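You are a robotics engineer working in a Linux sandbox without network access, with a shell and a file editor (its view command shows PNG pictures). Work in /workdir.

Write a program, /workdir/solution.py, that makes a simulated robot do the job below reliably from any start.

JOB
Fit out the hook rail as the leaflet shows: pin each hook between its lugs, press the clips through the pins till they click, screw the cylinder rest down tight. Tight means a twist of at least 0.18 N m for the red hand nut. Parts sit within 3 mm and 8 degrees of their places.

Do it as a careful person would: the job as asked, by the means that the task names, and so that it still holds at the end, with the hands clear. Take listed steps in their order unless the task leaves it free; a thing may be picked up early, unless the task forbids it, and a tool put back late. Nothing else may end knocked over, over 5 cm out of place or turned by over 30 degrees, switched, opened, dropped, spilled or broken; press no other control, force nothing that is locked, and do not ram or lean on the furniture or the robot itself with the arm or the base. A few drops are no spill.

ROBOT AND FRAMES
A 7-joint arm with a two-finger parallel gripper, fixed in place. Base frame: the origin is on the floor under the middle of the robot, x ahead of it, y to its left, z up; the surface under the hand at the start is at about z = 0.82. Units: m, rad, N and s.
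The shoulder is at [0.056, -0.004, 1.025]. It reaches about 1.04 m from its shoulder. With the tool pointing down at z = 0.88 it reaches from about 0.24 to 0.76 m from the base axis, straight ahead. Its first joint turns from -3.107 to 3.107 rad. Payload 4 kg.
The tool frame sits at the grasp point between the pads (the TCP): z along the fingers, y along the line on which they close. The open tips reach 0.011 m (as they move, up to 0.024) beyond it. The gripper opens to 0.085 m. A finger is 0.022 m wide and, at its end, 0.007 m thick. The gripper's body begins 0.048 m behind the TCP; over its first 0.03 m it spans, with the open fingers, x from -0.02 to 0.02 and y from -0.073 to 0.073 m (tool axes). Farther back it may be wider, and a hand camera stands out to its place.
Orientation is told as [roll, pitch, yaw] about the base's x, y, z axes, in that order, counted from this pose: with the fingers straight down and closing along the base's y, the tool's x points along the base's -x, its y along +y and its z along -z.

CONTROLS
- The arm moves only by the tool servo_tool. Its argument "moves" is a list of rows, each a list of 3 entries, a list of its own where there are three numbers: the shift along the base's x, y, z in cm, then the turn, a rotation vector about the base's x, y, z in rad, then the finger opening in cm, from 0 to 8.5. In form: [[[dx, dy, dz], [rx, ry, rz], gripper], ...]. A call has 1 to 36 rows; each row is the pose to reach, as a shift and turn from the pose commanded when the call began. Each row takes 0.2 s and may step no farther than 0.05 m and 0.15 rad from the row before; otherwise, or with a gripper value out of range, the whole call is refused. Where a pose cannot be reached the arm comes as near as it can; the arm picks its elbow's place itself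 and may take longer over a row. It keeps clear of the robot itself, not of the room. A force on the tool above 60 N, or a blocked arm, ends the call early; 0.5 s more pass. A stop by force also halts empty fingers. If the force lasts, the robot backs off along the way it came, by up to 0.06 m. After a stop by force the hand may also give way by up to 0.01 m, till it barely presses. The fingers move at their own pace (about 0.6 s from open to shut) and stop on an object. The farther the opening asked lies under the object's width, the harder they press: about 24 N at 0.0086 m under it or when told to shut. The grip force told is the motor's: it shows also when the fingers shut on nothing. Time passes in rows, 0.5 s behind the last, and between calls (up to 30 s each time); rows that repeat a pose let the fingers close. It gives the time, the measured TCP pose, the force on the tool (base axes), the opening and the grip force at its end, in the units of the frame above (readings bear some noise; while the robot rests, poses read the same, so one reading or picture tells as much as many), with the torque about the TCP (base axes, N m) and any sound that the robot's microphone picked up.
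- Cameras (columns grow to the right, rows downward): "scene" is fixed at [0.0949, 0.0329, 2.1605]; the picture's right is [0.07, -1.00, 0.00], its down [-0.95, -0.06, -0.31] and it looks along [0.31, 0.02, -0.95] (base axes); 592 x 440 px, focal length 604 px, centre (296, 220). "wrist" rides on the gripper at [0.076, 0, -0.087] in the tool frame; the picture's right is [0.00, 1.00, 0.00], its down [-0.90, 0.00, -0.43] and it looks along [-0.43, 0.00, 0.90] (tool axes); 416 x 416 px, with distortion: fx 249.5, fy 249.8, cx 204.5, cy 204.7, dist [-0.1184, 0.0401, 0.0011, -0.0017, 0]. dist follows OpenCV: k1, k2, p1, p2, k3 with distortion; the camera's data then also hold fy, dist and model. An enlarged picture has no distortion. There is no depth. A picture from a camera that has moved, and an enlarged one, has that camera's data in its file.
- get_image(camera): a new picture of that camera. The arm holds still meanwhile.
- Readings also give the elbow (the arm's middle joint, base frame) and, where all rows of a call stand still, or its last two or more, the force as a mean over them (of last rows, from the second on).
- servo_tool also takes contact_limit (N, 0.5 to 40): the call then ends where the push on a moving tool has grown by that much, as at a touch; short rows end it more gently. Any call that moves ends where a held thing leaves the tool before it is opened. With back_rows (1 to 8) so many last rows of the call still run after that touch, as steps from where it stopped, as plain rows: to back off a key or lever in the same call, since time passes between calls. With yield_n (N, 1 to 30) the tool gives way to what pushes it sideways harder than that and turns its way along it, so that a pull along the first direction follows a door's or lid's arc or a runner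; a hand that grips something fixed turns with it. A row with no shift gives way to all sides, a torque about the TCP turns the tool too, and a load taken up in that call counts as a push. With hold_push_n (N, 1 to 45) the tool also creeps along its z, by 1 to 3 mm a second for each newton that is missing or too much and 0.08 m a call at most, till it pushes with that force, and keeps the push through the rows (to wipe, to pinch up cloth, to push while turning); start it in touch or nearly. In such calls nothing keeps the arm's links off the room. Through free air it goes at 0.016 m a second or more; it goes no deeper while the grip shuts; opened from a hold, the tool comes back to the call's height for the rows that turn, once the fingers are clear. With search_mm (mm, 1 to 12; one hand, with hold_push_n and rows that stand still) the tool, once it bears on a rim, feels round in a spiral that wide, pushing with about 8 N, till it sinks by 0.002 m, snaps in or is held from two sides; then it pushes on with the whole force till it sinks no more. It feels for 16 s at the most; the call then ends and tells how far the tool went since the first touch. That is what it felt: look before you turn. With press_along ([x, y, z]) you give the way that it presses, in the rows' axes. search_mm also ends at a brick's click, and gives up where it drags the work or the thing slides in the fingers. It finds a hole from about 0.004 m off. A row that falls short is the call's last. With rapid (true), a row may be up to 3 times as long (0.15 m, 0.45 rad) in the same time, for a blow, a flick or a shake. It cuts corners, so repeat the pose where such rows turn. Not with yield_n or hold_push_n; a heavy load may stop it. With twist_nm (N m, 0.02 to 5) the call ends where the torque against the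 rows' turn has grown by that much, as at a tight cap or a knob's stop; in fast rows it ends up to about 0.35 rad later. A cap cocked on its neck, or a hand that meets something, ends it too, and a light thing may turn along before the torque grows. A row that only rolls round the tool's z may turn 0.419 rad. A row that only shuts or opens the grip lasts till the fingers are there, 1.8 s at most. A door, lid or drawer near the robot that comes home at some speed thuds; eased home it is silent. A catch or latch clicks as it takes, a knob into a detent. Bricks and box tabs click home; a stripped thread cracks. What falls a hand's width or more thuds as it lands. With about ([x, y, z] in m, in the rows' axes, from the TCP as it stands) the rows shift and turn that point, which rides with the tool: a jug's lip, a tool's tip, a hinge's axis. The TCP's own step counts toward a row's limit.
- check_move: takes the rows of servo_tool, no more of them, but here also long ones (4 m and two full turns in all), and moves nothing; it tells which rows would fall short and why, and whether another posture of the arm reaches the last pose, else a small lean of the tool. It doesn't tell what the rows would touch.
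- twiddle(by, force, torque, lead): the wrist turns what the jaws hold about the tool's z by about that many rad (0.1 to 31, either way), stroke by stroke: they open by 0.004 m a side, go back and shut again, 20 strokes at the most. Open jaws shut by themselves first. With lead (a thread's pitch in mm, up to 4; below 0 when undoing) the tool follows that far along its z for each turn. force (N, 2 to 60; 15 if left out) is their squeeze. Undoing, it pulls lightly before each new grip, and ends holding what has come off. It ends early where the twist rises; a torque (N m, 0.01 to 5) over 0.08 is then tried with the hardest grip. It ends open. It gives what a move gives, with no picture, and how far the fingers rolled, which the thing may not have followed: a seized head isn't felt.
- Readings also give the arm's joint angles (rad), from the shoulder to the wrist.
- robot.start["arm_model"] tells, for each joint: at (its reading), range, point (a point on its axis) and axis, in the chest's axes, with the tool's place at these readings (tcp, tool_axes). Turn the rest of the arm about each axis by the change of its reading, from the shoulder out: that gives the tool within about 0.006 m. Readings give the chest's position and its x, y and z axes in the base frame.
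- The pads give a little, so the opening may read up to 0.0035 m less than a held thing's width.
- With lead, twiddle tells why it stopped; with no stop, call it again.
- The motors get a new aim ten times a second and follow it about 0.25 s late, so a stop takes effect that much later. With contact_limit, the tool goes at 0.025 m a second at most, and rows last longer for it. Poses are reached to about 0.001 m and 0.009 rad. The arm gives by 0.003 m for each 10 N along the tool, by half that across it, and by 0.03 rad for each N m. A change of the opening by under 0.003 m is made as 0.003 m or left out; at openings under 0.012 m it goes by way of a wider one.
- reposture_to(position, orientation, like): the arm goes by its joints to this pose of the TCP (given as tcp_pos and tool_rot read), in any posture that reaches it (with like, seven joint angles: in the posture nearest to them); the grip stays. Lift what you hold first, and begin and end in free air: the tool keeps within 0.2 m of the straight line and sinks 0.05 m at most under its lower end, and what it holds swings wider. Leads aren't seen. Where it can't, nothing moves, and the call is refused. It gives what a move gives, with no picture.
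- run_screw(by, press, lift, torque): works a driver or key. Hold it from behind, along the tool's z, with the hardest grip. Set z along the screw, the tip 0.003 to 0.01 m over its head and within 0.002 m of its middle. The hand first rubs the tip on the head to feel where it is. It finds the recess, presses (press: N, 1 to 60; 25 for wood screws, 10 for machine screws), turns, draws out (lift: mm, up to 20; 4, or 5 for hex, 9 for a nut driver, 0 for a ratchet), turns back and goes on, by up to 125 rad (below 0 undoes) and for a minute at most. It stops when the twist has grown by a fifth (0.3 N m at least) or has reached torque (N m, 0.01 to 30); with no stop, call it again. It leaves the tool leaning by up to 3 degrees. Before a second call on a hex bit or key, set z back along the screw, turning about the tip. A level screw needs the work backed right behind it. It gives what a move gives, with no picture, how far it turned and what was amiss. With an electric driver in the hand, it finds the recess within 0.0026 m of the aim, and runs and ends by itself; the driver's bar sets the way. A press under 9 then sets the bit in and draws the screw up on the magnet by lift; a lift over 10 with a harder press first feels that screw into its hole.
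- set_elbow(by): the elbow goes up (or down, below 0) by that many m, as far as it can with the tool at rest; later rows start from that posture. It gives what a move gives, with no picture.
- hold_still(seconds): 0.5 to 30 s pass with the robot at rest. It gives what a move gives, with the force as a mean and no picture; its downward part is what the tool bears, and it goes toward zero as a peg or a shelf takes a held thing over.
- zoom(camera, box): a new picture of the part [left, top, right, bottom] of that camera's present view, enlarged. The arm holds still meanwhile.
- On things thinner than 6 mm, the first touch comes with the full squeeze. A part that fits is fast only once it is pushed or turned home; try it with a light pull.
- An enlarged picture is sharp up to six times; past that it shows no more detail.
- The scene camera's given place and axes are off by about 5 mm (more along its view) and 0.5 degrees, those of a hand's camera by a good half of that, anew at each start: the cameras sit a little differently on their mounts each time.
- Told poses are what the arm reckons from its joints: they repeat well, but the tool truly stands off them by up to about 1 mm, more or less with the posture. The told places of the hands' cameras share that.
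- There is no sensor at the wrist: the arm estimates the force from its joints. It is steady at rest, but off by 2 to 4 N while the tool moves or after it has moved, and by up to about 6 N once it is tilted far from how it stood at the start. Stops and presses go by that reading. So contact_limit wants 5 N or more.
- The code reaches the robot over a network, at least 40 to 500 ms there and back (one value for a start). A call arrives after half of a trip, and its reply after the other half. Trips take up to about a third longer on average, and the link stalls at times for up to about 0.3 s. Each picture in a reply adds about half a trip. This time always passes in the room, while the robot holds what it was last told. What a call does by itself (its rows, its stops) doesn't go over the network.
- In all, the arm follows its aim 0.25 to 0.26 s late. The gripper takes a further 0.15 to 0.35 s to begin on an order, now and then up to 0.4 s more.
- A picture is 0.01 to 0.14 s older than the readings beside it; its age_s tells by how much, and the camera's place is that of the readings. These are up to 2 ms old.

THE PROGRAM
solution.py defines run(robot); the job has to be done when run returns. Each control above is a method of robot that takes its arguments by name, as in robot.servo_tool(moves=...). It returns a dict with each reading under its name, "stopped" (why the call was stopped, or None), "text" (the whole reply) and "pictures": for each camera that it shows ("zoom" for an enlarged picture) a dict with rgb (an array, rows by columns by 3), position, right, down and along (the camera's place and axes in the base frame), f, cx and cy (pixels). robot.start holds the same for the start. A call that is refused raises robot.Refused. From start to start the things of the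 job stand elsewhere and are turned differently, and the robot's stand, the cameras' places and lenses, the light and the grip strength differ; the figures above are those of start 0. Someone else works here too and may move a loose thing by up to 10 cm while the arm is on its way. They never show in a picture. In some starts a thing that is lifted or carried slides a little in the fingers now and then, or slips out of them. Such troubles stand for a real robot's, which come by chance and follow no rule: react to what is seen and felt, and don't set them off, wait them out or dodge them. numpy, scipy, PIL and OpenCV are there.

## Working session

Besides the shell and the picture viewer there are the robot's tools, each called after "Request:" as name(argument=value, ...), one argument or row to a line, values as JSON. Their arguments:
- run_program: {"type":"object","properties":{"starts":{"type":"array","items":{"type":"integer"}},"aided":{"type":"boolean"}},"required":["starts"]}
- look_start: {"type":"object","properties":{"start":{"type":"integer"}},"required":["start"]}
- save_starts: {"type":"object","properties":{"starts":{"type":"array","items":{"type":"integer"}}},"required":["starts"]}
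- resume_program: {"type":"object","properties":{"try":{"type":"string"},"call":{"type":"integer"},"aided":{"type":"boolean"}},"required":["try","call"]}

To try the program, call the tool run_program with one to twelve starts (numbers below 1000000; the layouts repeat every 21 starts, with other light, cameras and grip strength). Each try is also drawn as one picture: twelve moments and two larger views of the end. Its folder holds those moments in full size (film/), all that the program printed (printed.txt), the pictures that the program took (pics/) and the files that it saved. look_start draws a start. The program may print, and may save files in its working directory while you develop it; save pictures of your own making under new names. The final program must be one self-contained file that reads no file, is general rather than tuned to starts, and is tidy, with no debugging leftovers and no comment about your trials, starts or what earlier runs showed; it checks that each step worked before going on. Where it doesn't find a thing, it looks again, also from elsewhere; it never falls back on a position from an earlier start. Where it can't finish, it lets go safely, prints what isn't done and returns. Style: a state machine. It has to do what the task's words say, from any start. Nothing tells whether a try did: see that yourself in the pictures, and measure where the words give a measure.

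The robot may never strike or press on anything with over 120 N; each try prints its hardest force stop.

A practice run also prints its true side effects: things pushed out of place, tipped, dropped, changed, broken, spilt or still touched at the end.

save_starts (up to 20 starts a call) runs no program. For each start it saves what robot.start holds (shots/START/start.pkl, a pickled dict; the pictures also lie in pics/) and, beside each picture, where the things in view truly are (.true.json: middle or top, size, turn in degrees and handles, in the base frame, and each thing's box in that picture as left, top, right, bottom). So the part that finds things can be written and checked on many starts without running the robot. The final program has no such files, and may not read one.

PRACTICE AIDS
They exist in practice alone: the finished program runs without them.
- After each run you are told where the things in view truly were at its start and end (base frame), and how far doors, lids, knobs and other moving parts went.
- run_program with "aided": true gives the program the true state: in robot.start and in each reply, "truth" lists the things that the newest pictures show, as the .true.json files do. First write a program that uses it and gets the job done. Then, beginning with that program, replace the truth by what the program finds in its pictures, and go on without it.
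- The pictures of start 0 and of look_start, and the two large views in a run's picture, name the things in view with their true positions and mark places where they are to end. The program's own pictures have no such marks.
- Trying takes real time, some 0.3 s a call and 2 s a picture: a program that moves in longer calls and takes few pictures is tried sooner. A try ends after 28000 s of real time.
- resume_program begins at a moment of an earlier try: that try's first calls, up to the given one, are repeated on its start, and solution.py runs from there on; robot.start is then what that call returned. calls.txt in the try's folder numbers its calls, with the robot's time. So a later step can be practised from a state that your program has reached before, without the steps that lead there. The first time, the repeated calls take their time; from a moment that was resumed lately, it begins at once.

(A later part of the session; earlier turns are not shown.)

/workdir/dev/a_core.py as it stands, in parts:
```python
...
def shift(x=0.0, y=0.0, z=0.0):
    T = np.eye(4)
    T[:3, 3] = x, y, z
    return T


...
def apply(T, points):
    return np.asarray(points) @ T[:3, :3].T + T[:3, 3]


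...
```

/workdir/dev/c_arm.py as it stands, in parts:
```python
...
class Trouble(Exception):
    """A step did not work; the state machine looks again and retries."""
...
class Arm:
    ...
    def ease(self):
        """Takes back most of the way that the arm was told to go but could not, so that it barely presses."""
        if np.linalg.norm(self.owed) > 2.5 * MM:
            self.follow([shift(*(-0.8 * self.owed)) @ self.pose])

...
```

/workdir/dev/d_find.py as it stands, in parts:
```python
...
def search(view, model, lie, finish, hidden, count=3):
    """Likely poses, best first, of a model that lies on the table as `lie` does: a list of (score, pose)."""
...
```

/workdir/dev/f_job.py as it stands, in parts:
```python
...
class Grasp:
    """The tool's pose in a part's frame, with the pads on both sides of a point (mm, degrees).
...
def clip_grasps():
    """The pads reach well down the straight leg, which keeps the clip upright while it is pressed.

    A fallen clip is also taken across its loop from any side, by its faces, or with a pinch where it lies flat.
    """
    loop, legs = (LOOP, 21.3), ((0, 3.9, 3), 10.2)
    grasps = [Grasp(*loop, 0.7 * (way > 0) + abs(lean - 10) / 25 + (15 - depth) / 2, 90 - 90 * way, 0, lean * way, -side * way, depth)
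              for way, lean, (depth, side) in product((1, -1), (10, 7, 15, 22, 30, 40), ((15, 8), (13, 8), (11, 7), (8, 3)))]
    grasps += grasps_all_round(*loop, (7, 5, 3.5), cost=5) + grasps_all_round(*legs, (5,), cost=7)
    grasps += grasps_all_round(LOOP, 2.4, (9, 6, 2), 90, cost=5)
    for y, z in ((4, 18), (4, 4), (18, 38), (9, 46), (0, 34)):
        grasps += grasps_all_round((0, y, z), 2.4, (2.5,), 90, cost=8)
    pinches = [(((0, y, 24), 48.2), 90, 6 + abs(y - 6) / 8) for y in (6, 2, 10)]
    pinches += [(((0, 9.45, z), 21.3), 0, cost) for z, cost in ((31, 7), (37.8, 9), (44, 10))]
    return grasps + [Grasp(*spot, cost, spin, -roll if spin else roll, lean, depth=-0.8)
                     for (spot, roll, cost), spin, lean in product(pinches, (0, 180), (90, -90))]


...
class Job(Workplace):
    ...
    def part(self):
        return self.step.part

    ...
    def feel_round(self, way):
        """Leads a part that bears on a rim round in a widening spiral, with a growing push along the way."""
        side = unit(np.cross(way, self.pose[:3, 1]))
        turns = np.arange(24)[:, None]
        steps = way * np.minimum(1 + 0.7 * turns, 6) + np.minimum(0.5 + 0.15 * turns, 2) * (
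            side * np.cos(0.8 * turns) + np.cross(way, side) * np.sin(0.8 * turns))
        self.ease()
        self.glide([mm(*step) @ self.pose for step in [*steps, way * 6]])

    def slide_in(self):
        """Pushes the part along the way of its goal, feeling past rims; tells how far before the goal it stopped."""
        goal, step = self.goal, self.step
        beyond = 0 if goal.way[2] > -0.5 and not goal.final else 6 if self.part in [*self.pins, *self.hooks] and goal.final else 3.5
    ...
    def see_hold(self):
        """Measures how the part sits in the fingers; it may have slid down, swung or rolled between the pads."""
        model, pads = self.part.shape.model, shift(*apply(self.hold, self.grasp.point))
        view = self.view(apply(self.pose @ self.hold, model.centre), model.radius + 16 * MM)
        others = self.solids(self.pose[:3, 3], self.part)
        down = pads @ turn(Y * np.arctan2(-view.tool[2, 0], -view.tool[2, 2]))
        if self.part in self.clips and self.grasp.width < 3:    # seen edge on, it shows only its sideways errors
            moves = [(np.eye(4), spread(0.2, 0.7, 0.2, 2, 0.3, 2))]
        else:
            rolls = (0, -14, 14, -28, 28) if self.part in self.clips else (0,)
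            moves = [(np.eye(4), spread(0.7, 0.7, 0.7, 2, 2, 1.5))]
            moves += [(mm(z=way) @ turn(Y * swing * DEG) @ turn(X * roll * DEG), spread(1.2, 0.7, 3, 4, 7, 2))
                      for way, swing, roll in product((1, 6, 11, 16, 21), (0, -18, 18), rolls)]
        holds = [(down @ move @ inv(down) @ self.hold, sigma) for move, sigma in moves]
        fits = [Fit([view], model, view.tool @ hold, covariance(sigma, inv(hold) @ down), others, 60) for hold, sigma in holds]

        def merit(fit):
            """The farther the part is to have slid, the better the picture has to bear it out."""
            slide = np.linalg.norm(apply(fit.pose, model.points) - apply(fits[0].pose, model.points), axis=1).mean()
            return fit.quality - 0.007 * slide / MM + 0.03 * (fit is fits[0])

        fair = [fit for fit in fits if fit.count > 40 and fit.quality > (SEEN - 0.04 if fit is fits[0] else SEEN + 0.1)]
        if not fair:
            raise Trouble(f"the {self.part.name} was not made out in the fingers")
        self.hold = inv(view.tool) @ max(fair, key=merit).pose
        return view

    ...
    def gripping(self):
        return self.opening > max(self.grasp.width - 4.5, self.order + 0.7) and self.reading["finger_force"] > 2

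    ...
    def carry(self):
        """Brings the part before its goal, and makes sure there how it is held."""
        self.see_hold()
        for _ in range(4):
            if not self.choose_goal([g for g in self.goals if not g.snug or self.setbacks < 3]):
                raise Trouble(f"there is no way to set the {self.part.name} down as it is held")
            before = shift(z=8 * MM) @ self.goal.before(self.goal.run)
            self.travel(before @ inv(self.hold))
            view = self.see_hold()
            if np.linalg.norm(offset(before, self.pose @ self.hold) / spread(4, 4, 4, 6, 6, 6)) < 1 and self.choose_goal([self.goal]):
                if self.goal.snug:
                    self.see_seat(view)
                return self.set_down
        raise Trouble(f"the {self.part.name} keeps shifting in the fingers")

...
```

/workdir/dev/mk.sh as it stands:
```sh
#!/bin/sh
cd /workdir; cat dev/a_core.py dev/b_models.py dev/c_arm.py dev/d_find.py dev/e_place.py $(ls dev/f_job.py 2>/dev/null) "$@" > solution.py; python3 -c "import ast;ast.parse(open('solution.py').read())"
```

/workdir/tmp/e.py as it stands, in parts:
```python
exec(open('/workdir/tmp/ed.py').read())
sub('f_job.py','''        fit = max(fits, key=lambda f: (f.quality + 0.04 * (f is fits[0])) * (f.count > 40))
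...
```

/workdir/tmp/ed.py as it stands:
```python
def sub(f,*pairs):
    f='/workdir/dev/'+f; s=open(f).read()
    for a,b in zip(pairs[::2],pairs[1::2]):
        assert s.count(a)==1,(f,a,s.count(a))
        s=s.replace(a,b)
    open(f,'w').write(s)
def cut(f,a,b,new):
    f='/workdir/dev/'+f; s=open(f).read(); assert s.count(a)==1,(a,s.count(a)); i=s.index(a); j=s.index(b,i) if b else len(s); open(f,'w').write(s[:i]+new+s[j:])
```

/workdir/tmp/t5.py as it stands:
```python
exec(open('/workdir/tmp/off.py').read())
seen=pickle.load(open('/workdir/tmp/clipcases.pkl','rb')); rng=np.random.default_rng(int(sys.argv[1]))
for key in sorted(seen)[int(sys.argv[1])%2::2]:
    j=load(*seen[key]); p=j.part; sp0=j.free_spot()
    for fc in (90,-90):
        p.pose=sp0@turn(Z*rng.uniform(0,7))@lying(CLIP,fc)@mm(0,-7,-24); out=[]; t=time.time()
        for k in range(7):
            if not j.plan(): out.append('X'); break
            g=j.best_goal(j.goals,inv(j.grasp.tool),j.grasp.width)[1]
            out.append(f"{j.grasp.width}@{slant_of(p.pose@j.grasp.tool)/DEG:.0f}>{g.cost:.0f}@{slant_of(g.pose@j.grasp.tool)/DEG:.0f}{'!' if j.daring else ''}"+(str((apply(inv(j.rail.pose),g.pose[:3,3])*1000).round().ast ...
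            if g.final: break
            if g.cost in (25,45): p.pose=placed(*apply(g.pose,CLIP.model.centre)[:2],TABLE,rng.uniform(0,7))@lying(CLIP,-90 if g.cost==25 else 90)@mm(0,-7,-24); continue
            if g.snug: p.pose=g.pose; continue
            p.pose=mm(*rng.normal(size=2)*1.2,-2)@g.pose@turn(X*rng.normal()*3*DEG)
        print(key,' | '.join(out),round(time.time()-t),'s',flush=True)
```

```bash
cd /workdir; cp -r dev tmp/dev_bak7; python3 - <<'E'
exec(open('tmp/ed.py').read())
sub('f_job.py','''    pinches = [(((0, y, 24), 48.2), 90, 6 + abs(y - 6) / 8) for y in (6, 2, 10)]
    pinches += [(((0, 9.45, z), 21.3), 0, cost) for z, cost in ((31, 7), (37.8, 9), (44, 10))]
    return grasps + [Grasp(*spot, cost, spin, -roll if spin else roll, lean, depth=-0.8)
                     for (spot, roll, cost), spin, lean in product(pinches, (0, 180), (90, -90))]
''','''    return grasps + [Grasp((0, y, 24), 48.2, 6 + abs(y - 6) / 8, spin, -90 if spin else 90, lean, depth=-0.8)
                     for y, spin, lean in product((6, 2, 10), (0, 180), (90, -90))]
''',
'''    A fallen clip is also taken across its loop from any side, by its faces, or with a pinch where it lies flat.
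''','''    A fallen clip is also taken across its loop from any side or by its faces; where it lies flat, it is pinched end to end.
''',
'''        self.ease()
        if self.straight_on:
            return self.tighten if part is self.nut else self.push_on
''','''        self.ease()
        if not self.gripping():
            raise Trouble(f"the {part.name} sprang out of the fingers")
        if self.straight_on:
            return self.tighten if part is self.nut else self.push_on
''',
'''        """Brings the part before its goal, and makes sure there how it is held."""
        self.see_hold()
''','''        """Brings the part before its goal, and makes sure there how it is held."""
        self.see_hold()
''',
'''        model, pads = self.part.shape.model, shift(*apply(self.hold, self.grasp.point))
''','''        if not self.gripping():
            raise Trouble(f"the {self.part.name} is no longer in the fingers")
        model, pads = self.part.shape.model, shift(*apply(self.hold, self.grasp.point))
''')
E
dev/mk.sh dev/dbg.py; cat tmp/off.py; (python3 tmp/t5.py 0 > tmp/t5a.txt 2>&1 & python3 tmp/t5.py 1 > tmp/t5b.txt 2>&1; wait); cat tmp/t5a.txt tmp/t5b.txt; nproc
```

```text
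# offline: j=load(run,call)
exec(open('/workdir/tmp/plan0.py').read())
def load(run,call):
    d0=sorted(glob.glob(f'/workdir/runs/{run}*'))[-1]; n=int(d0.split('start')[-1])
    j=job(n if os.path.exists(f'/workdir/shots/{n}') else n%21); d=pickle.loads(pickle.load(open(d0+'/snaps.pkl','rb'))[call]); j.__dict__.update(d['rest'])
    for t,(t.pose,t.last_seen,t.fitted) in zip([j.rail,j.leaflet,*j.loose],d['things']): pass
    for s,s.fast in zip(j.steps,d['fast']): pass
    j.step=j.steps[d['step']] if d['step'] is not None else None; j.held=j.part if d['held'] else None
    for k,C in (('grasp',Grasp),('goal',Goal)):
        if d[k]: o=C.__new__(C); o.__dict__.update(d[k]); setattr(j,k,o)
    if 'reading' in d: j.reading=d['reading']
    else:
        v=[v for v in pickle.load(open(d0+'/data.pkl','rb'))['views'] if v['n']<=call][-1]; T=v['tool']; j.bias=np.zeros(3)
        j.reading={'tcp_pos':T[:3,3],'tool_rot':Rotation.from_matrix((T@DOWN)[:3,:3]).as_euler('xyz'),'opening':v['opening']*MM,'joint angles':j.kinematics.joints(T)}
    if j.step and j.part.pose is not None: j.goals=j.list_goals()
    return j
(0, 2) 48.2@0>31@0[-293  -65   11] | 21.3@45>0@45 1 s
(0, 2) 48.2@0>11@0[-282  -72   11] | 21.3@60>0@30 1 s
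(1, 2) 48.2@0>31@0![176 -80  10] | 21.3@45>25@60 | 48.2@0>11@0[179 -93  10] | 21.3@45>0@45 2 s
(1, 2) 48.2@0>11@0[179 -93  10] | 21.3@45>0@45 1 s
(2, 2) 48.2@0>30@0[139  -7  69] | 21.3@60>25@45 | 48.2@0>10@0[139   6  69] | 21.3@45>0@45 2 s
(2, 2) 48.2@0>10@0[139   6  69] | 21.3@45>0@45 1 s
(3, 2) 48.2@0>31@0[139  -7  69] | 21.3@60>25@45 | 48.2@0>11@0[139   6  69] | 21.3@45>0@45 2 s
(3, 2) 48.2@0>11@0[139   6  69] | 21.3@60>0@30 1 s
(4, 2) 48.2@0>31@0[ 295 -148    9] | 21.3@45>25@60 | 48.2@0>12@0[ 301 -137    9] | 21.3@45>0@45 3 s
(4, 2) 48.2@0>12@0[ 301 -137    9] | 21.3@45>0@45 1 s
(5, 2) 48.2@0>31@0[355 -42  11] | 21.3@60>25@45 | 48.2@0>11@0[311 -57  11] | 21.3@45>0@45 2 s
(5, 2) 48.2@0>11@0[311 -57  11] | 21.3@60>0@30 0 s
(6, 2) 48.2@0>30@0[ 129 -105    9] | 21.3@45>25@60 | 48.2@0>10@0[ 134 -117    9] | 21.3@45>0@45 1 s
(6, 2) 48.2@0>10@0[ 134 -117    9] | 21.3@60>0@30 0 s
(7, 2) 48.2@0>31@0[139  -7  69] | 21.3@45>25@60 | 48.2@0>11@0[139   6  69] | 21.3@45>0@45 3 s
(7, 2) 48.2@0>11@0[139   6  69] | 21.3@45>0@45 1 s
(8, 2) 48.2@0>31@0[139  -6  69] | 21.3@60>25@45 | 48.2@0>11@0[139   6  69] | 21.3@60>0@30 2 s
(8, 2) 48.2@0>11@0[139   6  69] | 21.3@60>0@30 1 s
(9, 2) 48.2@0>31@0[139  -6  69] | 21.3@45>25@60 | 48.2@0>11@0[139   6  69] | 21.3@45>0@45 2 s
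(9, 2) 48.2@0>11@0[139   6  69] | 21.3@45>0@45 1 s
(10, 2) 48.2@0>31@0[-317  -34   10] | 21.3@60>25@45 | 48.2@0>10@0[-305  -39   10] | 21.3@60>0@30 1 s
(10, 2) 48.2@0>10@0[-305  -39   10] | 21.3@45>0@45 0 s
(11, 2) 48.2@0>31@0[139  -6  69] | 21.3@60>25@45 | 48.2@0>11@0[139   7  69] | 21.3@45>0@45 2 s
(11, 2) 48.2@0>11@0[139   7  69] | 21.3@45>0@45 1 s
(13, 2) 48.2@0>31@0[139  -7  69] | 21.3@45>25@60 | 48.2@0>11@0[139   7  69] | 21.3@45>0@45 2 s
(13, 2) 48.2@0>11@0[139   7  69] | 21.3@45>0@45 1 s
(0, 5) 48.2@0>31@0[-293  -65   11] | 21.3@60>25@45 | 48.2@0>11@0[-282  -72   11] | 21.3@45>0@45 1 s
(0, 5) 48.2@0>11@0[-282  -72   11] | 21.3@45>0@45 1 s
(1, 5) 48.2@0>31@0[176 -80  10] | 21.3@45>25@60 | 48.2@0>11@0![179 -93  10] | 21.3@45>0@45 2 s
(1, 5) 48.2@0>11@0[179 -93  10] | 21.3@45>0@45 1 s
(2, 5) 48.2@0>31@0[ 323 -140   10] | 21.3@60>25@45 | 48.2@0>11@0[ 327 -128   10] | 48.2@0>10@0[ 327 -128   10] | 21.3@45>0@45 3 s
(2, 5) 48.2@0>11@0[ 327 -128   10] | 21.3@45>0@45 1 s
(3, 5) 48.2@0>30@0[363 -14  11] | 21.3@60>25@45 | 48.2@0>11@0[370  -3  11] | 21.3@60>0@30 2 s
(3, 5) 48.2@0>11@0[370  -3  11] | 21.3@60>0@30 1 s
(4, 5) 48.2@0>31@0[ 295 -148    9] | 21.3@45>25@60 | 48.2@0>12@0[ 301 -137    9] | 21.3@45>0@45 3 s
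(4, 5) 48.2@0>12@0[ 301 -137    9] | 21.3@45>0@45 1 s
(5, 5) 48.2@0>31@0[355 -42  11] | 21.3@60>25@45 | 48.2@0>11@0[311 -57  11] | 21.3@45>0@45 1 s
(5, 5) 48.2@0>11@0[311 -57  11] | 21.3@45>0@45 0 s
(6, 5) 48.2@0>30@0[ 129 -105    9] | 21.3@45>25@60 | 48.2@0>10@0[ 134 -117    9] | 21.3@60>0@30 1 s
(6, 5) 48.2@0>10@0[ 134 -117    9] | 21.3@45>0@45 0 s
(7, 5) 48.2@0>30@0![339 -13  11] | 21.3@0>31@0[139  -7  69] | 21.3@45>25@60 | 48.2@0>10@0![352 -14  11] | 21.3@0>11@0[139   6  69] | 21.3@45>0@45 12 s
(7, 5) 48.2@0>10@0![352 -14  11] | 21.3@0>11@0[139   6  69] | 21.3@45>0@45 7 s
(8, 5) 48.2@0>31@0[ 386 -107   11] | 21.3@45>25@60 | 48.2@0>11@0[393 -97  11] | 21.3@60>0@30 3 s
(8, 5) 48.2@0>11@0[393 -97  11] | 21.3@60>0@30 1 s
(9, 5) 48.2@0>32@0![-303  -39   10] | 21.3@0>31@0[139  -6  69] | 21.3@45>25@60 | 48.2@0>12@0![-290  -36   10] | 21.3@0>11@0[139   6  69] | 21.3@45>0@45 10 s
(9, 5) 48.2@0>12@0![-290  -36   10] | 21.3@45>0@45 4 s
(10, 5) 48.2@0>31@0[-317  -34   10] | 21.3@45>25@60 | 48.2@0>10@0[-305  -39   10] | 21.3@45>0@45 1 s
(10, 5) 48.2@0>10@0[-305  -39   10] | 21.3@60>0@30 0 s
(11, 5) 48.2@0>32@0[-283   67   10] | 21.3@45>25@60 | 48.2@0>12@0[-270   66   10] | 21.3@45>0@45 2 s
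(11, 5) 48.2@0>12@0[-270   66   10] | 21.3@45>0@45 1 s
(13, 5) 48.2@0>30@0![367 -83  11] | 21.3@0>31@0[139  -7  69] | 21.3@45>25@60 | 48.2@0>10@0![379 -86  11] | 21.3@0>11@0[139   7  69] | 21.3@45>0@45 13 s
(13, 5) 48.2@0>10@0![379 -86  11] | 21.3@0>11@0[139   7  69] | 21.3@45>0@45 6 s
2
```

```bash
cd /workdir; cat dev/dbg.py; ls runs | tail -40; cat tmp/lg.sh
```

```text
# ======== dev only
import time,pickle,sys,os,warnings
warnings.filterwarnings("ignore",message="Gimbal")
np.set_printoptions(precision=2,suppress=True,linewidth=200); U=spread(1,1,1,1,1,1)
import signal
CAP=450
_T0=time.time()
def _alarm(*a): raise SystemError('watchdog alarm')
try: signal.signal(signal.SIGALRM,_alarm); signal.alarm(3300)
except Exception as e: print('no alarm',e)
_LOG=open('log.txt','w',buffering=1); _N=[0]; _ARM=[None,None]; _FITS=[]; _VIEWS=[]; _HUNTS=[]
def note(*a): print(f"[{_N[0]}]",*a,file=_LOG)
def fmt(T): return np.r_[T[:3,3]*1000,Rotation.from_matrix(T[:3,:3]).as_euler('xyz',degrees=True)].round(2)
_NAMES={id(v.model):k for k,v in list(globals().items()) if isinstance(v,Shape)}; _NAMES[id(OPEN_PADS)]='PADS'
_fi=Fit.__init__
def _f(self,views,model,guess,prior,*a,**k):
    _fi(self,views,model,guess,prior,*a,**k); n=_NAMES.get(id(model)); _FITS.append(([v.n for v in views],n,guess,self.pose,self.quality))
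    if sys._getframe(1).f_code.co_name not in ('see_hold','explain','best_attitude','<listcomp>','<genexpr>','spot','gone','tell_hooks_apart','measure_rail') and (not a or len(a)<3):
        note('  fit',n,[v.n for v in views],round(self.quality,2),self.count,'d',offset(guess,self.pose)/U)
Fit.__init__=_f
_vw=Arm.view
def _v(self,*a):
    _N[0]+=1; v=_vw(self,*a); v.n=_N[0]; v.opening=self.opening; _VIEWS.append({k:x for k,x in v.__dict__.items() if k not in('tone','occluders','explained')}); _ARM[0]=self; return v
Arm.view=_v
_cl=Arm.call
def _c(self,name,**k):
    if time.time()-_T0>1500 or _N[0]>(RESUME[1]+CAP if 'RESUME' in globals() else 1600): raise SystemError('watchdog')
    _N[0]+=1; q0=np.array(self.reading['joint angles']); s=_cl(self,name,**k); r=self.reading
    if name=='set_elbow': return s
    if s and 'out of reach' in s: note('  joints',q0,'->',np.array(r['joint angles']),'model',self.kinematics.joints(self.pose))
    ex={q:r[q] for q in r if q not in ('t','tcp_pos','tool_rot','force','torque','opening','finger_force','joint angles','elbow','chest position','chest axes','text','pictures','stopped','truth','mean force','stops so far') and 'joints allow' not in q and 'stopped in' not in q}
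    if s or ex or name=='twiddle' or np.linalg.norm(self.force)>5: note('  call',name,{q:x for q,x in k.items() if q!='moves'},'stop:',s and s.replace('the force on the tool changed by as much as was asked','touch').replace('stopped in ',''),ex,'F',self.force,'M',np.array(r['torque']),'w',round(self.opening,1))
    return s
Arm.call=_c
_tv=Workplace.travel
def _t(self,goal,legs=None):
    _tv(self,goal,legs); q=np.array(self.reading['joint angles']); e=self.kinematics.joints(goal)
    if abs(q[2])>1.3: note('  swivel q',q,'model',e)
Workplace.travel=_t
def dump():
    pickle.dump(dict(views=_VIEWS,fits=_FITS,hunts=_HUNTS),open('data.pkl','wb'))

_SN={}
def _snap(j,name):
    th=[j.rail,j.leaflet,*j.loose]
    _SN.setdefault(_N[0],pickle.dumps(dict(state=name,things=[(t.pose,t.last_seen,t.fitted) for t in th],fast=[s.fast for s in j.steps],step=j.steps.index(j.step) if j.step else None,held=j.held is not None,
       reading={k:j.reading[k] for k in ('tcp_pos','tool_rot','opening','joint angles')},grasp=j.grasp and j.grasp.__dict__,goal=j.goal and j.goal.__dict__,attempts=[s.attempts for s in j.steps],rest={k:getattr(j,k) for k in 'owed bias mount order hold back gap daring straight_on setbacks surveyed'.split()})))
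    pickle.dump(_SN,open('snaps.pkl','wb'))
def _wrap(name):
    f=getattr(Job,name)
    def g(self,*a,**k):
        t=time.time(); p=self.step.part if self.step else None
        note('==',name,p.name if p else '','t',round(self.reading['t'])); _snap(self,name)
        try: r=f(self,*a,**k)
        except Trouble as e: note('!! TROUBLE',e); raise
        if name=='judge': note('  seat miss',offset(self.seat(self.step).pose,p.pose)/U if np.linalg.norm(offset(self.seat(self.step).pose,p.pose)[:3])<.05 else fmt(p.pose),'fitted',p.fitted)
        if name=='survey': pickle.dump([(P,{k:x for k,x in v.__dict__.items() if k!='occluders'},list(d.values())) for P,v,d in self.album],open('album.pkl','wb'))
        if name=='judge' and 'RESUME' in globals() and p.fitted and p is _ARM[1]: return None
        if name=='survey': note('  mount',offset(np.eye(4),self.mount)/U,'rail',fmt(self.rail.pose),'missing',[t.name for t in self.loose if t.pose is None])
        return r
    g.__name__=name; setattr(Job,name,g)
for _n in 'survey find check judge pick drag carry push_on set_down press bear_down tighten recover put_aside look_back finish'.split(): _wrap(_n)
_bg=Job.best_grasp
def _b(self,pose,goals,*a,**k):
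    t=time.time(); r=_bg(self,pose,goals,*a,**k)
    if r and not a: note('  grasp',r[0].args,'gap',round(r[1]),'slant',round(slant_of(self.part.pose@r[0].tool)/DEG),round(time.time()-t,1),'s')
    return r
Job.best_grasp=_b
_gi=Grasp.__init__
def _g(self,*a,**k): _gi(self,*a,**k); self.args=[np.round(x,1).tolist() for x in a]+list(k.items())
Grasp.__init__=_g
_cr=Job.creep
def _c2(self,end,*a):
    r=_cr(self,end,*a)
    if self.held and self.goal and sys._getframe(1).f_code.co_name=='slide_in': note('  part vs goal',offset(self.goal.pose,self.pose@self.hold)/U)
    return r
Job.creep=_c2
_sh=Job.see_hold
def _s(self):
    h=self.hold; v=_sh(self); c=shift(*apply(h,self.grasp.point)); note('  hold change (tool axes)',offset(c,self.hold@inv(h)@c)/U,'w',round(self.opening,1),'grip',self.reading['finger_force'],'q',round(max(f[4] for f in _FITS[-80:] if f[0]==_FITS[-1][0]),2)); return v
Job.see_hold=_s
_ba=Workplace.best_attitude
def _ba2(self,thing,views,point):
    t=time.time(); n=len(_FITS); r=_ba(self,thing,views,point); _HUNTS.append(dict(thing=thing.name,views=[v.n for v in views],point=point,poses=[t.pose for t in [self.rail,self.leaflet,*self.loose]],result=r))
    note('  discern',thing.name,[v.n for v in views],(point*1000).round(),'q',sorted([round(f[4],2) for f in _FITS[-8:]])[::-1][:4],None if r is None else fmt(r),round(time.time()-t,1),'s'); return r
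Workplace.best_attitude=_ba2
_ne=new_edges
def new_edges(view,earlier,hidden,size):
    r=_ne(view,earlier,hidden,size); _HUNTS.append(dict(view=view.n,earlier=earlier.n,hidden=hidden,size=size)); note('  changes',view.n,'vs',earlier.n,[(round(l*1000),p.tolist()) for l,p in r]); return r
for _n in ('feel_round','unwind'):
    def _w(self,*a,_f=getattr(Job,_n),_n=_n): note('  >>',_n,np.array(self.reading['joint angles']) if _n=='unwind' else ''); return _f(self,*a)
    setattr(Job,_n,_w)
_cg=Job.choose_goal
def _cg2(self,e):
    o=self.goal; r=_cg(self,e)
    if r and not self.goal.final: note('  goal cost',self.goal.cost)
    return r
Job.choose_goal=_cg2
_run=run
def run(robot):
    try:
        if 'RESUME' in globals():
            import json; robot.start['pictures']['wrist']=dict(json.load(open(RESUME[0]+'/pics/000_wrist.json')),rgb=cv2.imread(RESUME[0]+'/pics/000_wrist.png'))
            d=pickle.loads(pickle.load(open(RESUME[0]+'/snaps.pkl','rb'))[RESUME[1]]); j=Job(robot); j.__dict__.update(d['rest']); _N[0]=RESUME[1]
            for t,(t.pose,t.last_seen,t.fitted) in zip([j.rail,j.leaflet,*j.loose],d['things']): pass
            for s,s.fast in zip(j.steps,d['fast']): pass
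            j.step=j.steps[d['step']] if d['step'] is not None else None; j.held=j.part if d['held'] else None
            for k,C in (('grasp',Grasp),('goal',Goal)):
                if d[k]: o=C.__new__(C); o.__dict__.update(d[k]); setattr(j,k,o)
            if j.step and j.part.pose is not None: j.goals=j.list_goals()
            _ARM[1]=j.step and j.part
            if os.path.exists(RESUME[0]+'/album.pkl'):
                for P,vd,ps in pickle.load(open(RESUME[0]+'/album.pkl','rb')):
                    v=View.__new__(View); v.__dict__.update(vd); v.occluders=[]; j.album.append((P,v,dict(zip(j.loose,ps))))
            if d['grasp']: j.grasp.__dict__.setdefault('pinch',False)
            first=[getattr(j,d['state'])]; real=j.survey; j.survey=lambda: first.pop() if first else real
            if 'EXPERIMENT' in globals(): EXPERIMENT(j)
            else: j.run()
        else: _run(robot)
    finally:
        import resource; note('peak MB',resource.getrusage(resource.RUSAGE_SELF).ru_maxrss//1024,'cpu',round(time.process_time())); dump()
037_start0
037_start4
038_start0
039_start2
039_start3
039_start6
039_start8
040_start10
040_start11
040_start12
040_start13
040_start7
040_start9
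041_start12
042_start12
042_start14
042_start15
042_start16
042_start17
042_start18
043_start16
044_start16
045_start16
046_start16
047_start16
048_start16
049_start18
050_start12
050_start18
050_start5
051_start16
052_start16
052_start18
052_start19
052_start21
052_start25
052_start30
053_start16
054_start16
055_start16
#!/bin/sh
# lg.sh RUN FROM TO [width]
d=$(ls -d /workdir/runs/$1 | tail -1); head -3000 $d/log.txt | grep -v "${V:-  fit \|== judge\|== check\|== set_down\|== carry\|== pick\|== recover}" | awk -F'[][]' -v a=$2 -v b=$3 '$2>=a && $2<=b' | sed 's/  */ /g; s/(tool axes) //; s/call servo_tool //; s/contact_limit/cl/; s/stop: None {} //; s/np.float64//g; s/ M \[[^]]*\]//' | cut -c1-${4:-130}
```

```bash
cd /workdir; python3 - <<'E'
import glob,re,collections
rows=[]
for f in sorted(glob.glob('runs/*/log.txt')):
    wd=None
    for l in open(f,errors='ignore').readlines()[:4000]:
        m=re.search(r"grasp \[\[[^\]]*\], ([\d.]+),",l)
        if m: wd=float(m.group(1))
        m=re.search(r"hold change.* w ([-\d.]+) grip ([\d.]+) q ([\d.]+)",l)
        if m and wd:
            w,g,q=map(float,m.groups())
            if w<max(wd-4.5,0.7) or g<=2: print(f.split('/')[1],wd,l.strip()[:150])
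            rows.append((wd,w))
print(len(rows))
d=collections.defaultdict(list)
for wd,w in rows: d[wd].append(w)
for k in sorted(d): print(k,len(d[k]),min(d[k]),sorted(d[k])[len(d[k])//2],max(d[k]))
E
```

```text
040_start9 48.2 [525]   hold change (tool axes) [-3.3  -2.26 13.66 -6.87 -5.87 -4.62] w 52.2 grip 0.0 q 0.69
052_start16 21.3 [720]   hold change (tool axes) [ 1.76  0.74 26.35 -1.13  3.    0.07] w 18.5 grip 0.0 q 0.53
054_start16 21.3 [826]   hold change (tool axes) [  1.92  -0.56  26.68 -12.13   2.04   4.18] w 17.5 grip 0.1 q 0.55
054_start16 21.3 [1028]   hold change (tool axes) [ 0.64  1.63 26.8  -2.62  1.82 -3.33] w 17.5 grip 0.1 q 0.54
054_start16 21.3 [1069]   hold change (tool axes) [-0.82  0.37 27.99 -0.16  0.04 -1.76] w 17.9 grip 0.2 q 0.75
757
2.4 37 2.3 2.4 2.4
3.2 60 3.5 3.6 3.7
4.0 6 3.6 4.0 4.0
10.0 79 9.6 9.9 10.1
12.0 149 11.8 12.0 12.2
21.3 162 17.5 21.2 21.6
22.0 166 21.5 21.7 22.1
26.0 2 25.9 25.9 25.9
26.5 50 25.5 26.0 26.1
30.3 8 30.0 30.0 30.0
35.9 7 36.0 36.0 36.0
48.2 29 47.6 47.9 52.2
52.6 2 52.9 52.9 52.9
```

```bash
cd /workdir; cat dev/a_core.py
```

```text
"""Fits out the hook rail: a hook, its pin and its clip on the left, the same on the right, the cylinder rest, the nut.

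Things are found by fitting edge models of the kit to pictures from the wrist camera. The state machine (class Job)
takes each part through the same round, and looks at the part again after every time that it has let go of it:

    survey -> choose -> find -> judge -> pick -> carry -> set_down -> (press | tighten) -> check -> judge -> choose ...

A part that cannot go straight to its seat is put down another way round (or dragged into the open) and taken anew.
Any trouble leads to recover, and from there back into the round; finish lets go and takes the hand clear.
"""

from functools import lru_cache
from itertools import islice, product

import cv2
import numpy as np
from scipy.optimize import least_squares
from scipy.spatial import cKDTree
from scipy.spatial.transform import Rotation

MM = 1e-3
DEG = np.pi / 180
X, Y, Z = np.eye(3)


# ---------------------------------------------------------------- poses (4 x 4 matrices)

def shift(x=0.0, y=0.0, z=0.0):
    T = np.eye(4)
    T[:3, 3] = x, y, z
    return T


def turn(vector):
    T = np.eye(4)
    T[:3, :3] = Rotation.from_rotvec(vector).as_matrix()
    return T


def mm(x=0.0, y=0.0, z=0.0):
    return shift(x * MM, y * MM, z * MM)


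def placed(x, y, z, yaw):
    return shift(x, y, z) @ turn(Z * yaw)


def inv(T):
    return np.linalg.inv(T)


def apply(T, points):
    return np.asarray(points) @ T[:3, :3].T + T[:3, 3]


def rotvec(T):
    return Rotation.from_matrix(T[:3, :3]).as_rotvec()


def nudge(d):
    """The pose of a small shift d[:3] and turn d[3:]."""
    return shift(*d[:3]) @ turn(d[3:])


def offset(A, B):
    """Shift and turn that lead from pose A to pose B, in the axes of A."""
    D = inv(A) @ B
    return np.r_[D[:3, 3], rotvec(D)]


def heading(T):
    return np.arctan2(T[1, 0], T[0, 0])


def unit(v):
    return v / (np.linalg.norm(v, axis=-1, keepdims=True) + 1e-12)


def spread(x, y, z, roll, pitch, yaw):
    """Standard deviations of a pose, given in mm and degrees."""
    return np.array([x * MM, y * MM, z * MM, roll * DEG, pitch * DEG, yaw * DEG])


# ---------------------------------------------------------------- solids (built in mm, as lists of faces)

def face(loop, normal=None):
    loop = np.asarray(loop, float)
    if normal is None:
        normal = unit(np.cross(loop - loop[0], np.roll(loop, -1, 0) - loop[0]).sum(0))
    return loop, np.asarray(normal, float)


def arc(cx, cy, r, start=0.0, stop=360.0, n=24):
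    t = np.linspace(start, stop, n, endpoint=abs(stop - start) < 360) * DEG
    return [(cx + r * np.cos(a), cy + r * np.sin(a)) for a in t]


def skin(rings, caps=True):
    """Faces between successive closed rings of points; each ring runs counter-clockwise about the way onward."""
    rings = np.asarray(rings, float)
    n = rings.shape[1]
    faces = [face([a[i], a[(i + 1) % n], b[(i + 1) % n], b[i]])
             for a, b in zip(rings, rings[1:]) for i in range(n)]
    return faces + ([face(rings[0][::-1]), face(rings[-1])] if caps else [])


def lift(outline, axis, level):
    """Points of an outline in the plane across an axis (0: y, z; 1: z, x; 2: x, y)."""
    points = np.c_[np.full(len(outline), float(level)), np.asarray(outline, float)]
    return np.roll(points, axis, axis=1)


def prism(outline, axis, low, high, holes=()):
    faces = []
    for k, loop in enumerate([outline, *holes]):
        loop = np.asarray(loop, float)
        if (cv2.contourArea(loop.astype(np.float32), True) > 0) == (k > 0):
            loop = loop[::-1]
        a, b = lift(loop, axis, low), lift(loop, axis, high)
        faces += skin([a, b], False) + [face(a[::-1], -np.eye(3)[axis]), face(b, np.eye(3)[axis])]
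    return faces


def rectangle(x0, x1, y0, y1):
    return [(x0, y0), (x1, y0), (x1, y1), (x0, y1)]


def box(x0, x1, y0, y1, z0, z1):
    return prism(rectangle(x0, x1, y0, y1), 2, z0, z1)


def lathe(profile, axis, centre=(0, 0), n=24):
    return skin([lift(arc(*centre, r, n=n), axis, level) for level, r in profile])


def wire(path, radius, n=10):
    """A round wire along a path in the y, z plane."""
    points = lift(path, 0, 0)
    along = unit(np.diff(points, axis=0))
    along = unit(np.vstack([along[:1], along[:-1] + along[1:], along[-1:]]))
    ring = np.array(arc(0, 0, radius, n=n))
    return skin([p + ring[:, :1] * X + ring[:, 1:] * np.cross(t, X) for p, t in zip(points, along)])


def moved(faces, x=0.0, y=0.0, z=0.0, mirror=False):
    sign = np.array([-1.0 if mirror else 1.0, 1, 1])
    return [((loop + (x, y, z))[::int(sign[0])] * sign, normal * sign) for loop, normal in faces]


class Model:
    """The edges of a solid, to be matched with pictures, and its triangles, which hide edges."""

    def __init__(self, faces):
        edges, triangles = {}, []
        for loop, normal in faces:
            for a, b in zip(loop, np.roll(loop, -1, 0)):
                ka, kb = tuple(np.round(a, 3)), tuple(np.round(b, 3))
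                if ka != kb:
                    edges.setdefault((min(ka, kb), max(ka, kb)), [a, b]).append(normal)
            triangles += [(loop[0], a, b, normal) for a, b in zip(loop[1:], loop[2:])]
        edges = np.array([e[:4] for e in edges.values() if len(e) >= 4]).reshape(-1, 4, 3)
        self.a, self.b, self.n1, self.n2 = edges[:, 0] * MM, edges[:, 1] * MM, edges[:, 2], edges[:, 3]
        self.sharp = (self.n1 * self.n2).sum(1) < np.cos(38 * DEG)
        triangles = np.array(triangles)
        self.corners, self.normals = triangles[:, :3] * MM, triangles[:, 3]
        self.points = np.unique(self.corners.reshape(-1, 3), axis=0)
        self.centre = (self.points.min(0) + self.points.max(0)) / 2
        self.radius = np.linalg.norm(self.points - self.centre, axis=1).max()

    def edge_points(self, eye, step):
        """Points along the edges that face the eye, their directions, and which of them are on the outline."""
        f1, f2 = ((eye - self.a) * self.n1).sum(1) > 0, ((eye - self.a) * self.n2).sum(1) > 0
        keep = np.flatnonzero((f1 != f2) | (self.sharp & f1))
        way = self.b[keep] - self.a[keep]
        ends = np.cumsum(np.linalg.norm(way, axis=1))
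        s = np.arange(step / 2, ends[-1], step)
        i = np.searchsorted(ends, s)
        along = unit(way[i])
        return self.b[keep][i] - along * (ends[i] - s)[:, None], along, (f1 != f2)[keep][i]

    def hides(self, eye, points):
        """Which of the points the solid hides from the eye. Fans of triangles count with their sign."""
        c = self.corners[((eye - self.corners[:, 0]) * self.normals).sum(1) > 0] - eye
        rays = (points - eye).astype(np.float32)
        sides = [np.cross(c[:, k], c[:, (k + 1) % 3]) for k in range(3)]
        volume = (sides[0] * c[:, 2]).sum(1)
        sign = np.sign(volume)
        u, v, w = (rays @ (s * sign[:, None]).T.astype(np.float32) for s in sides)
        nearer = 1 - 0.25 * MM / np.linalg.norm(rays, axis=1, keepdims=True)
        hit = (u > 0) & (v > 0) & (w > 0) & (np.abs(volume) < (u + v + w) * nearer)
        return hit @ -sign > 0.5


# ---------------------------------------------------------------- pictures

class View:
    """A picture without distortion and the pose of its camera (axes: right, down, along)."""

    def __init__(self, picture, mount=np.eye(4)):
        self.f, self.centre = picture["f"], np.array([picture["cx"], picture["cy"]]) - PIXEL_ORIGIN
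        self.rgb = np.ascontiguousarray(picture["rgb"])
        told = shift(*picture["position"])
        axes = np.array([picture["right"], picture["down"], picture["along"]]).T
        told[:3, :3] = Rotation.from_matrix(axes).as_matrix()
        self.told, self.pose = told, told @ mount
        self.size = np.array(self.rgb.shape[1::-1])
        self.tone = np.log(cv2.GaussianBlur(self.rgb.astype(np.float32), (0, 0), 0.9) + 25)
        self.occluders, self.explained = [], None

    @property
    def eye(self):
        return self.pose[:3, 3]

    def project(self, points):
        q = (np.asarray(points) - self.eye) @ self.pose[:3, :3]
        return q[..., :2] / np.maximum(q[..., 2:], 1e-3) * self.f + self.centre

    def ray(self, pixels):
        q = (np.asarray(pixels, float) - self.centre) / self.f
        return unit(np.concatenate([q, np.ones_like(q[..., :1])], -1) @ self.pose[:3, :3].T)

    def on_level(self, pixels, z):
        d = self.ray(pixels)
        return self.eye + d * (z - self.eye[2]) / d[..., 2:]

    def inside(self, pixels, margin=3):
        return ((pixels > margin) & (pixels < self.size - 1 - margin)).all(-1)

    def pixel(self, point):
        """The width of a pixel at a point."""
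        return max((point - self.eye) @ self.pose[:3, 2], 0.02) / self.f


PIXEL_ORIGIN = 0.5


def sample(image, pixels):
    grid = pixels.reshape(len(pixels), -1, 2).astype(np.float32)
    values = cv2.remap(image, grid, None, cv2.INTER_LINEAR, borderMode=cv2.BORDER_REPLICATE)
    return values.reshape(pixels.shape[:-1] + image.shape[2:])


def contrast(slope):
    """The size of steps in log colour; a step in hue counts twice."""
    grey = slope.mean(-1, keepdims=True)
    return np.sqrt(grey[..., 0] ** 2 + 4 * ((slope - grey) ** 2).mean(-1))


def strength_of(step):
    return step ** 2 / (step ** 2 + 0.045 ** 2)


class Outline:
    """The visible edge points of a model in a view, and how they move across their edges with its pose."""

    def __init__(self, view, model, T, others=(), gap=4.0):
        self.view = view
        eye = apply(inv(T), view.eye)
        nearest = apply(T, model.centre)
        self.scale = view.pixel(nearest)
        local, along, rim = model.edge_points(eye, gap * self.scale)
        points = apply(T, local)
        pixels = view.project(points)
        tangent = view.project(points + along @ T[:3, :3].T * 0.1 * MM) - pixels
        keep = np.flatnonzero(view.inside(pixels) & (np.linalg.norm(tangent, axis=1) * self.scale > 0.025 * MM))
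        for solid, S in [(model, T), *others, *view.occluders]:
            if len(keep):
                keep = keep[~solid.hides(apply(inv(S), view.eye), apply(inv(S), points[keep]))]
        self.local, self.points, self.pixels, self.rim = local[keep], points[keep], pixels[keep], rim[keep]
        self.tangent = unit(tangent[keep])
        self.normal = self.tangent[:, ::-1] * (1, -1)
        q = (self.points - view.eye) @ view.pose[:3, :3]
        inward = np.c_[self.normal, -(self.normal * q[:, :2]).sum(1) / q[:, 2]] * view.f / q[:, 2:]
        self.gradient = inward @ view.pose[:3, :3].T
        own = self.gradient @ T[:3, :3]
        self.jacobian = np.c_[own, np.cross(self.local, own)]

    def __len__(self):
        return len(self.points)

    def response(self, reach):
        """How much of an edge the picture has at each whole pixel across each point, from -reach to reach."""
        across = np.arange(-reach - 1, reach + 2)[None, :, None] * self.normal[:, None]
        line = sum(sample(self.view.tone, self.pixels[:, None] + across + k * self.tangent[:, None])
                   for k in (-3, -1.5, 0, 1.5, 3)) / 5
        return contrast(line[:, 2:] - line[:, :-2])

    def peaks(self, reach):
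        """Strength (0 to 1) and exact place of the edges found across each point."""
        r = self.response(reach + 1)
        left, mid, right = r[:, :-2], r[:, 1:-1], r[:, 2:]
        top = (mid > left) & (mid >= right)
        place = np.arange(-reach, reach + 1) + np.where(top, (right - left) / (4 * mid - 2 * left - 2 * right + 1e-9), 0)
        if self.view.explained is not None:
            top = top * (1 - 0.75 * sample(self.view.explained, self.pixels[:, None] + place[..., None] * self.normal[:, None]))
        return top * strength_of(mid), place


def covariance(sigma, frame=np.eye(4)):
    """The covariance of a pose whose errors are independent about a frame that rides with it."""
    A = np.kron(np.eye(2), frame[:3, :3])
    A[:3, 3:] = np.cross(frame[:3, 3], frame[:3, :3].T).T
    return (A * sigma ** 2) @ A.T


class Fit:
    """The pose near a guess at which a model's edges best match the pictures.

    quality is the share of its visible edges that the pictures bear out, and count their number.
    """

    def __init__(self, views, model, guess, prior, others=(), starts=100, rounds=3):
        prior = covariance(prior) if prior.ndim == 1 else prior
        self.pose, self.covariance, self.quality, self.count = guess, prior, 0.0, 0
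        self.information = np.linalg.inv(prior)
        random = np.random.default_rng(0)
        for k in range(rounds):
            outlines = [Outline(v, model, self.pose, others) for v in views]
            outlines = [o for o in outlines if len(o) > 3]
            if not outlines:
                self.quality, self.count = 0.0, 0
                return
            root = np.linalg.cholesky(prior) / 3.5 ** k
            steps = random.normal(size=(max(starts >> 2 * k, 1), 6)) @ root.T
            steps[0] = 0
            self.pose = self.pose @ nudge(self.descend(outlines, root, steps, offset(self.pose, guess)))

    def descend(self, outlines, root, steps, mean):
        """Runs many trial steps downhill on the edges found, and returns the best."""
        J = np.vstack([o.jacobian for o in outlines])
        width = np.linalg.norm(J @ root, axis=1)
        reach = int(min(2.5 * np.percentile(width, 90), 110)) + 5
        strength, place = (np.vstack(a) for a in zip(*(o.peaks(reach) for o in outlines)))
        best = np.argsort(-strength, axis=1)[:, :3 + reach // 8]
        strength, place = (np.take_along_axis(a, best, 1).astype(np.float32) for a in (strength, place))
        pairs = (J[:, :, None] * J[:, None]).reshape(-1, 36)
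        for share in (0.45, 0.35, 0.25, 0.17, 0.1, 0.05, 0.02, 0, 0):
            blur = np.maximum(width * share, 1.1).astype(np.float32)
            miss = place - (steps @ J.T).astype(np.float32)[..., None]
            weight = strength * np.exp(-0.5 * (miss / blur[:, None]) ** 2)
            match = weight.max(2)
            miss = (weight ** 2 * miss).sum(2) / ((weight ** 2).sum(2) + 1e-12)
            weight = match / (4 * blur ** 2)
            H = (weight @ pairs).reshape(-1, 6, 6) + self.information
            pull = (weight * miss) @ J + (mean - steps) @ self.information
            steps = steps + np.linalg.solve(H, pull[..., None])[..., 0]
        k = np.argmax(match.sum(1) / 4 - 0.5 * ((steps - mean) @ self.information * (steps - mean)).sum(1))
        self.quality, self.count, self.covariance = float(match[k].mean()), len(J), np.linalg.inv(H[k])
        return steps[k]
```

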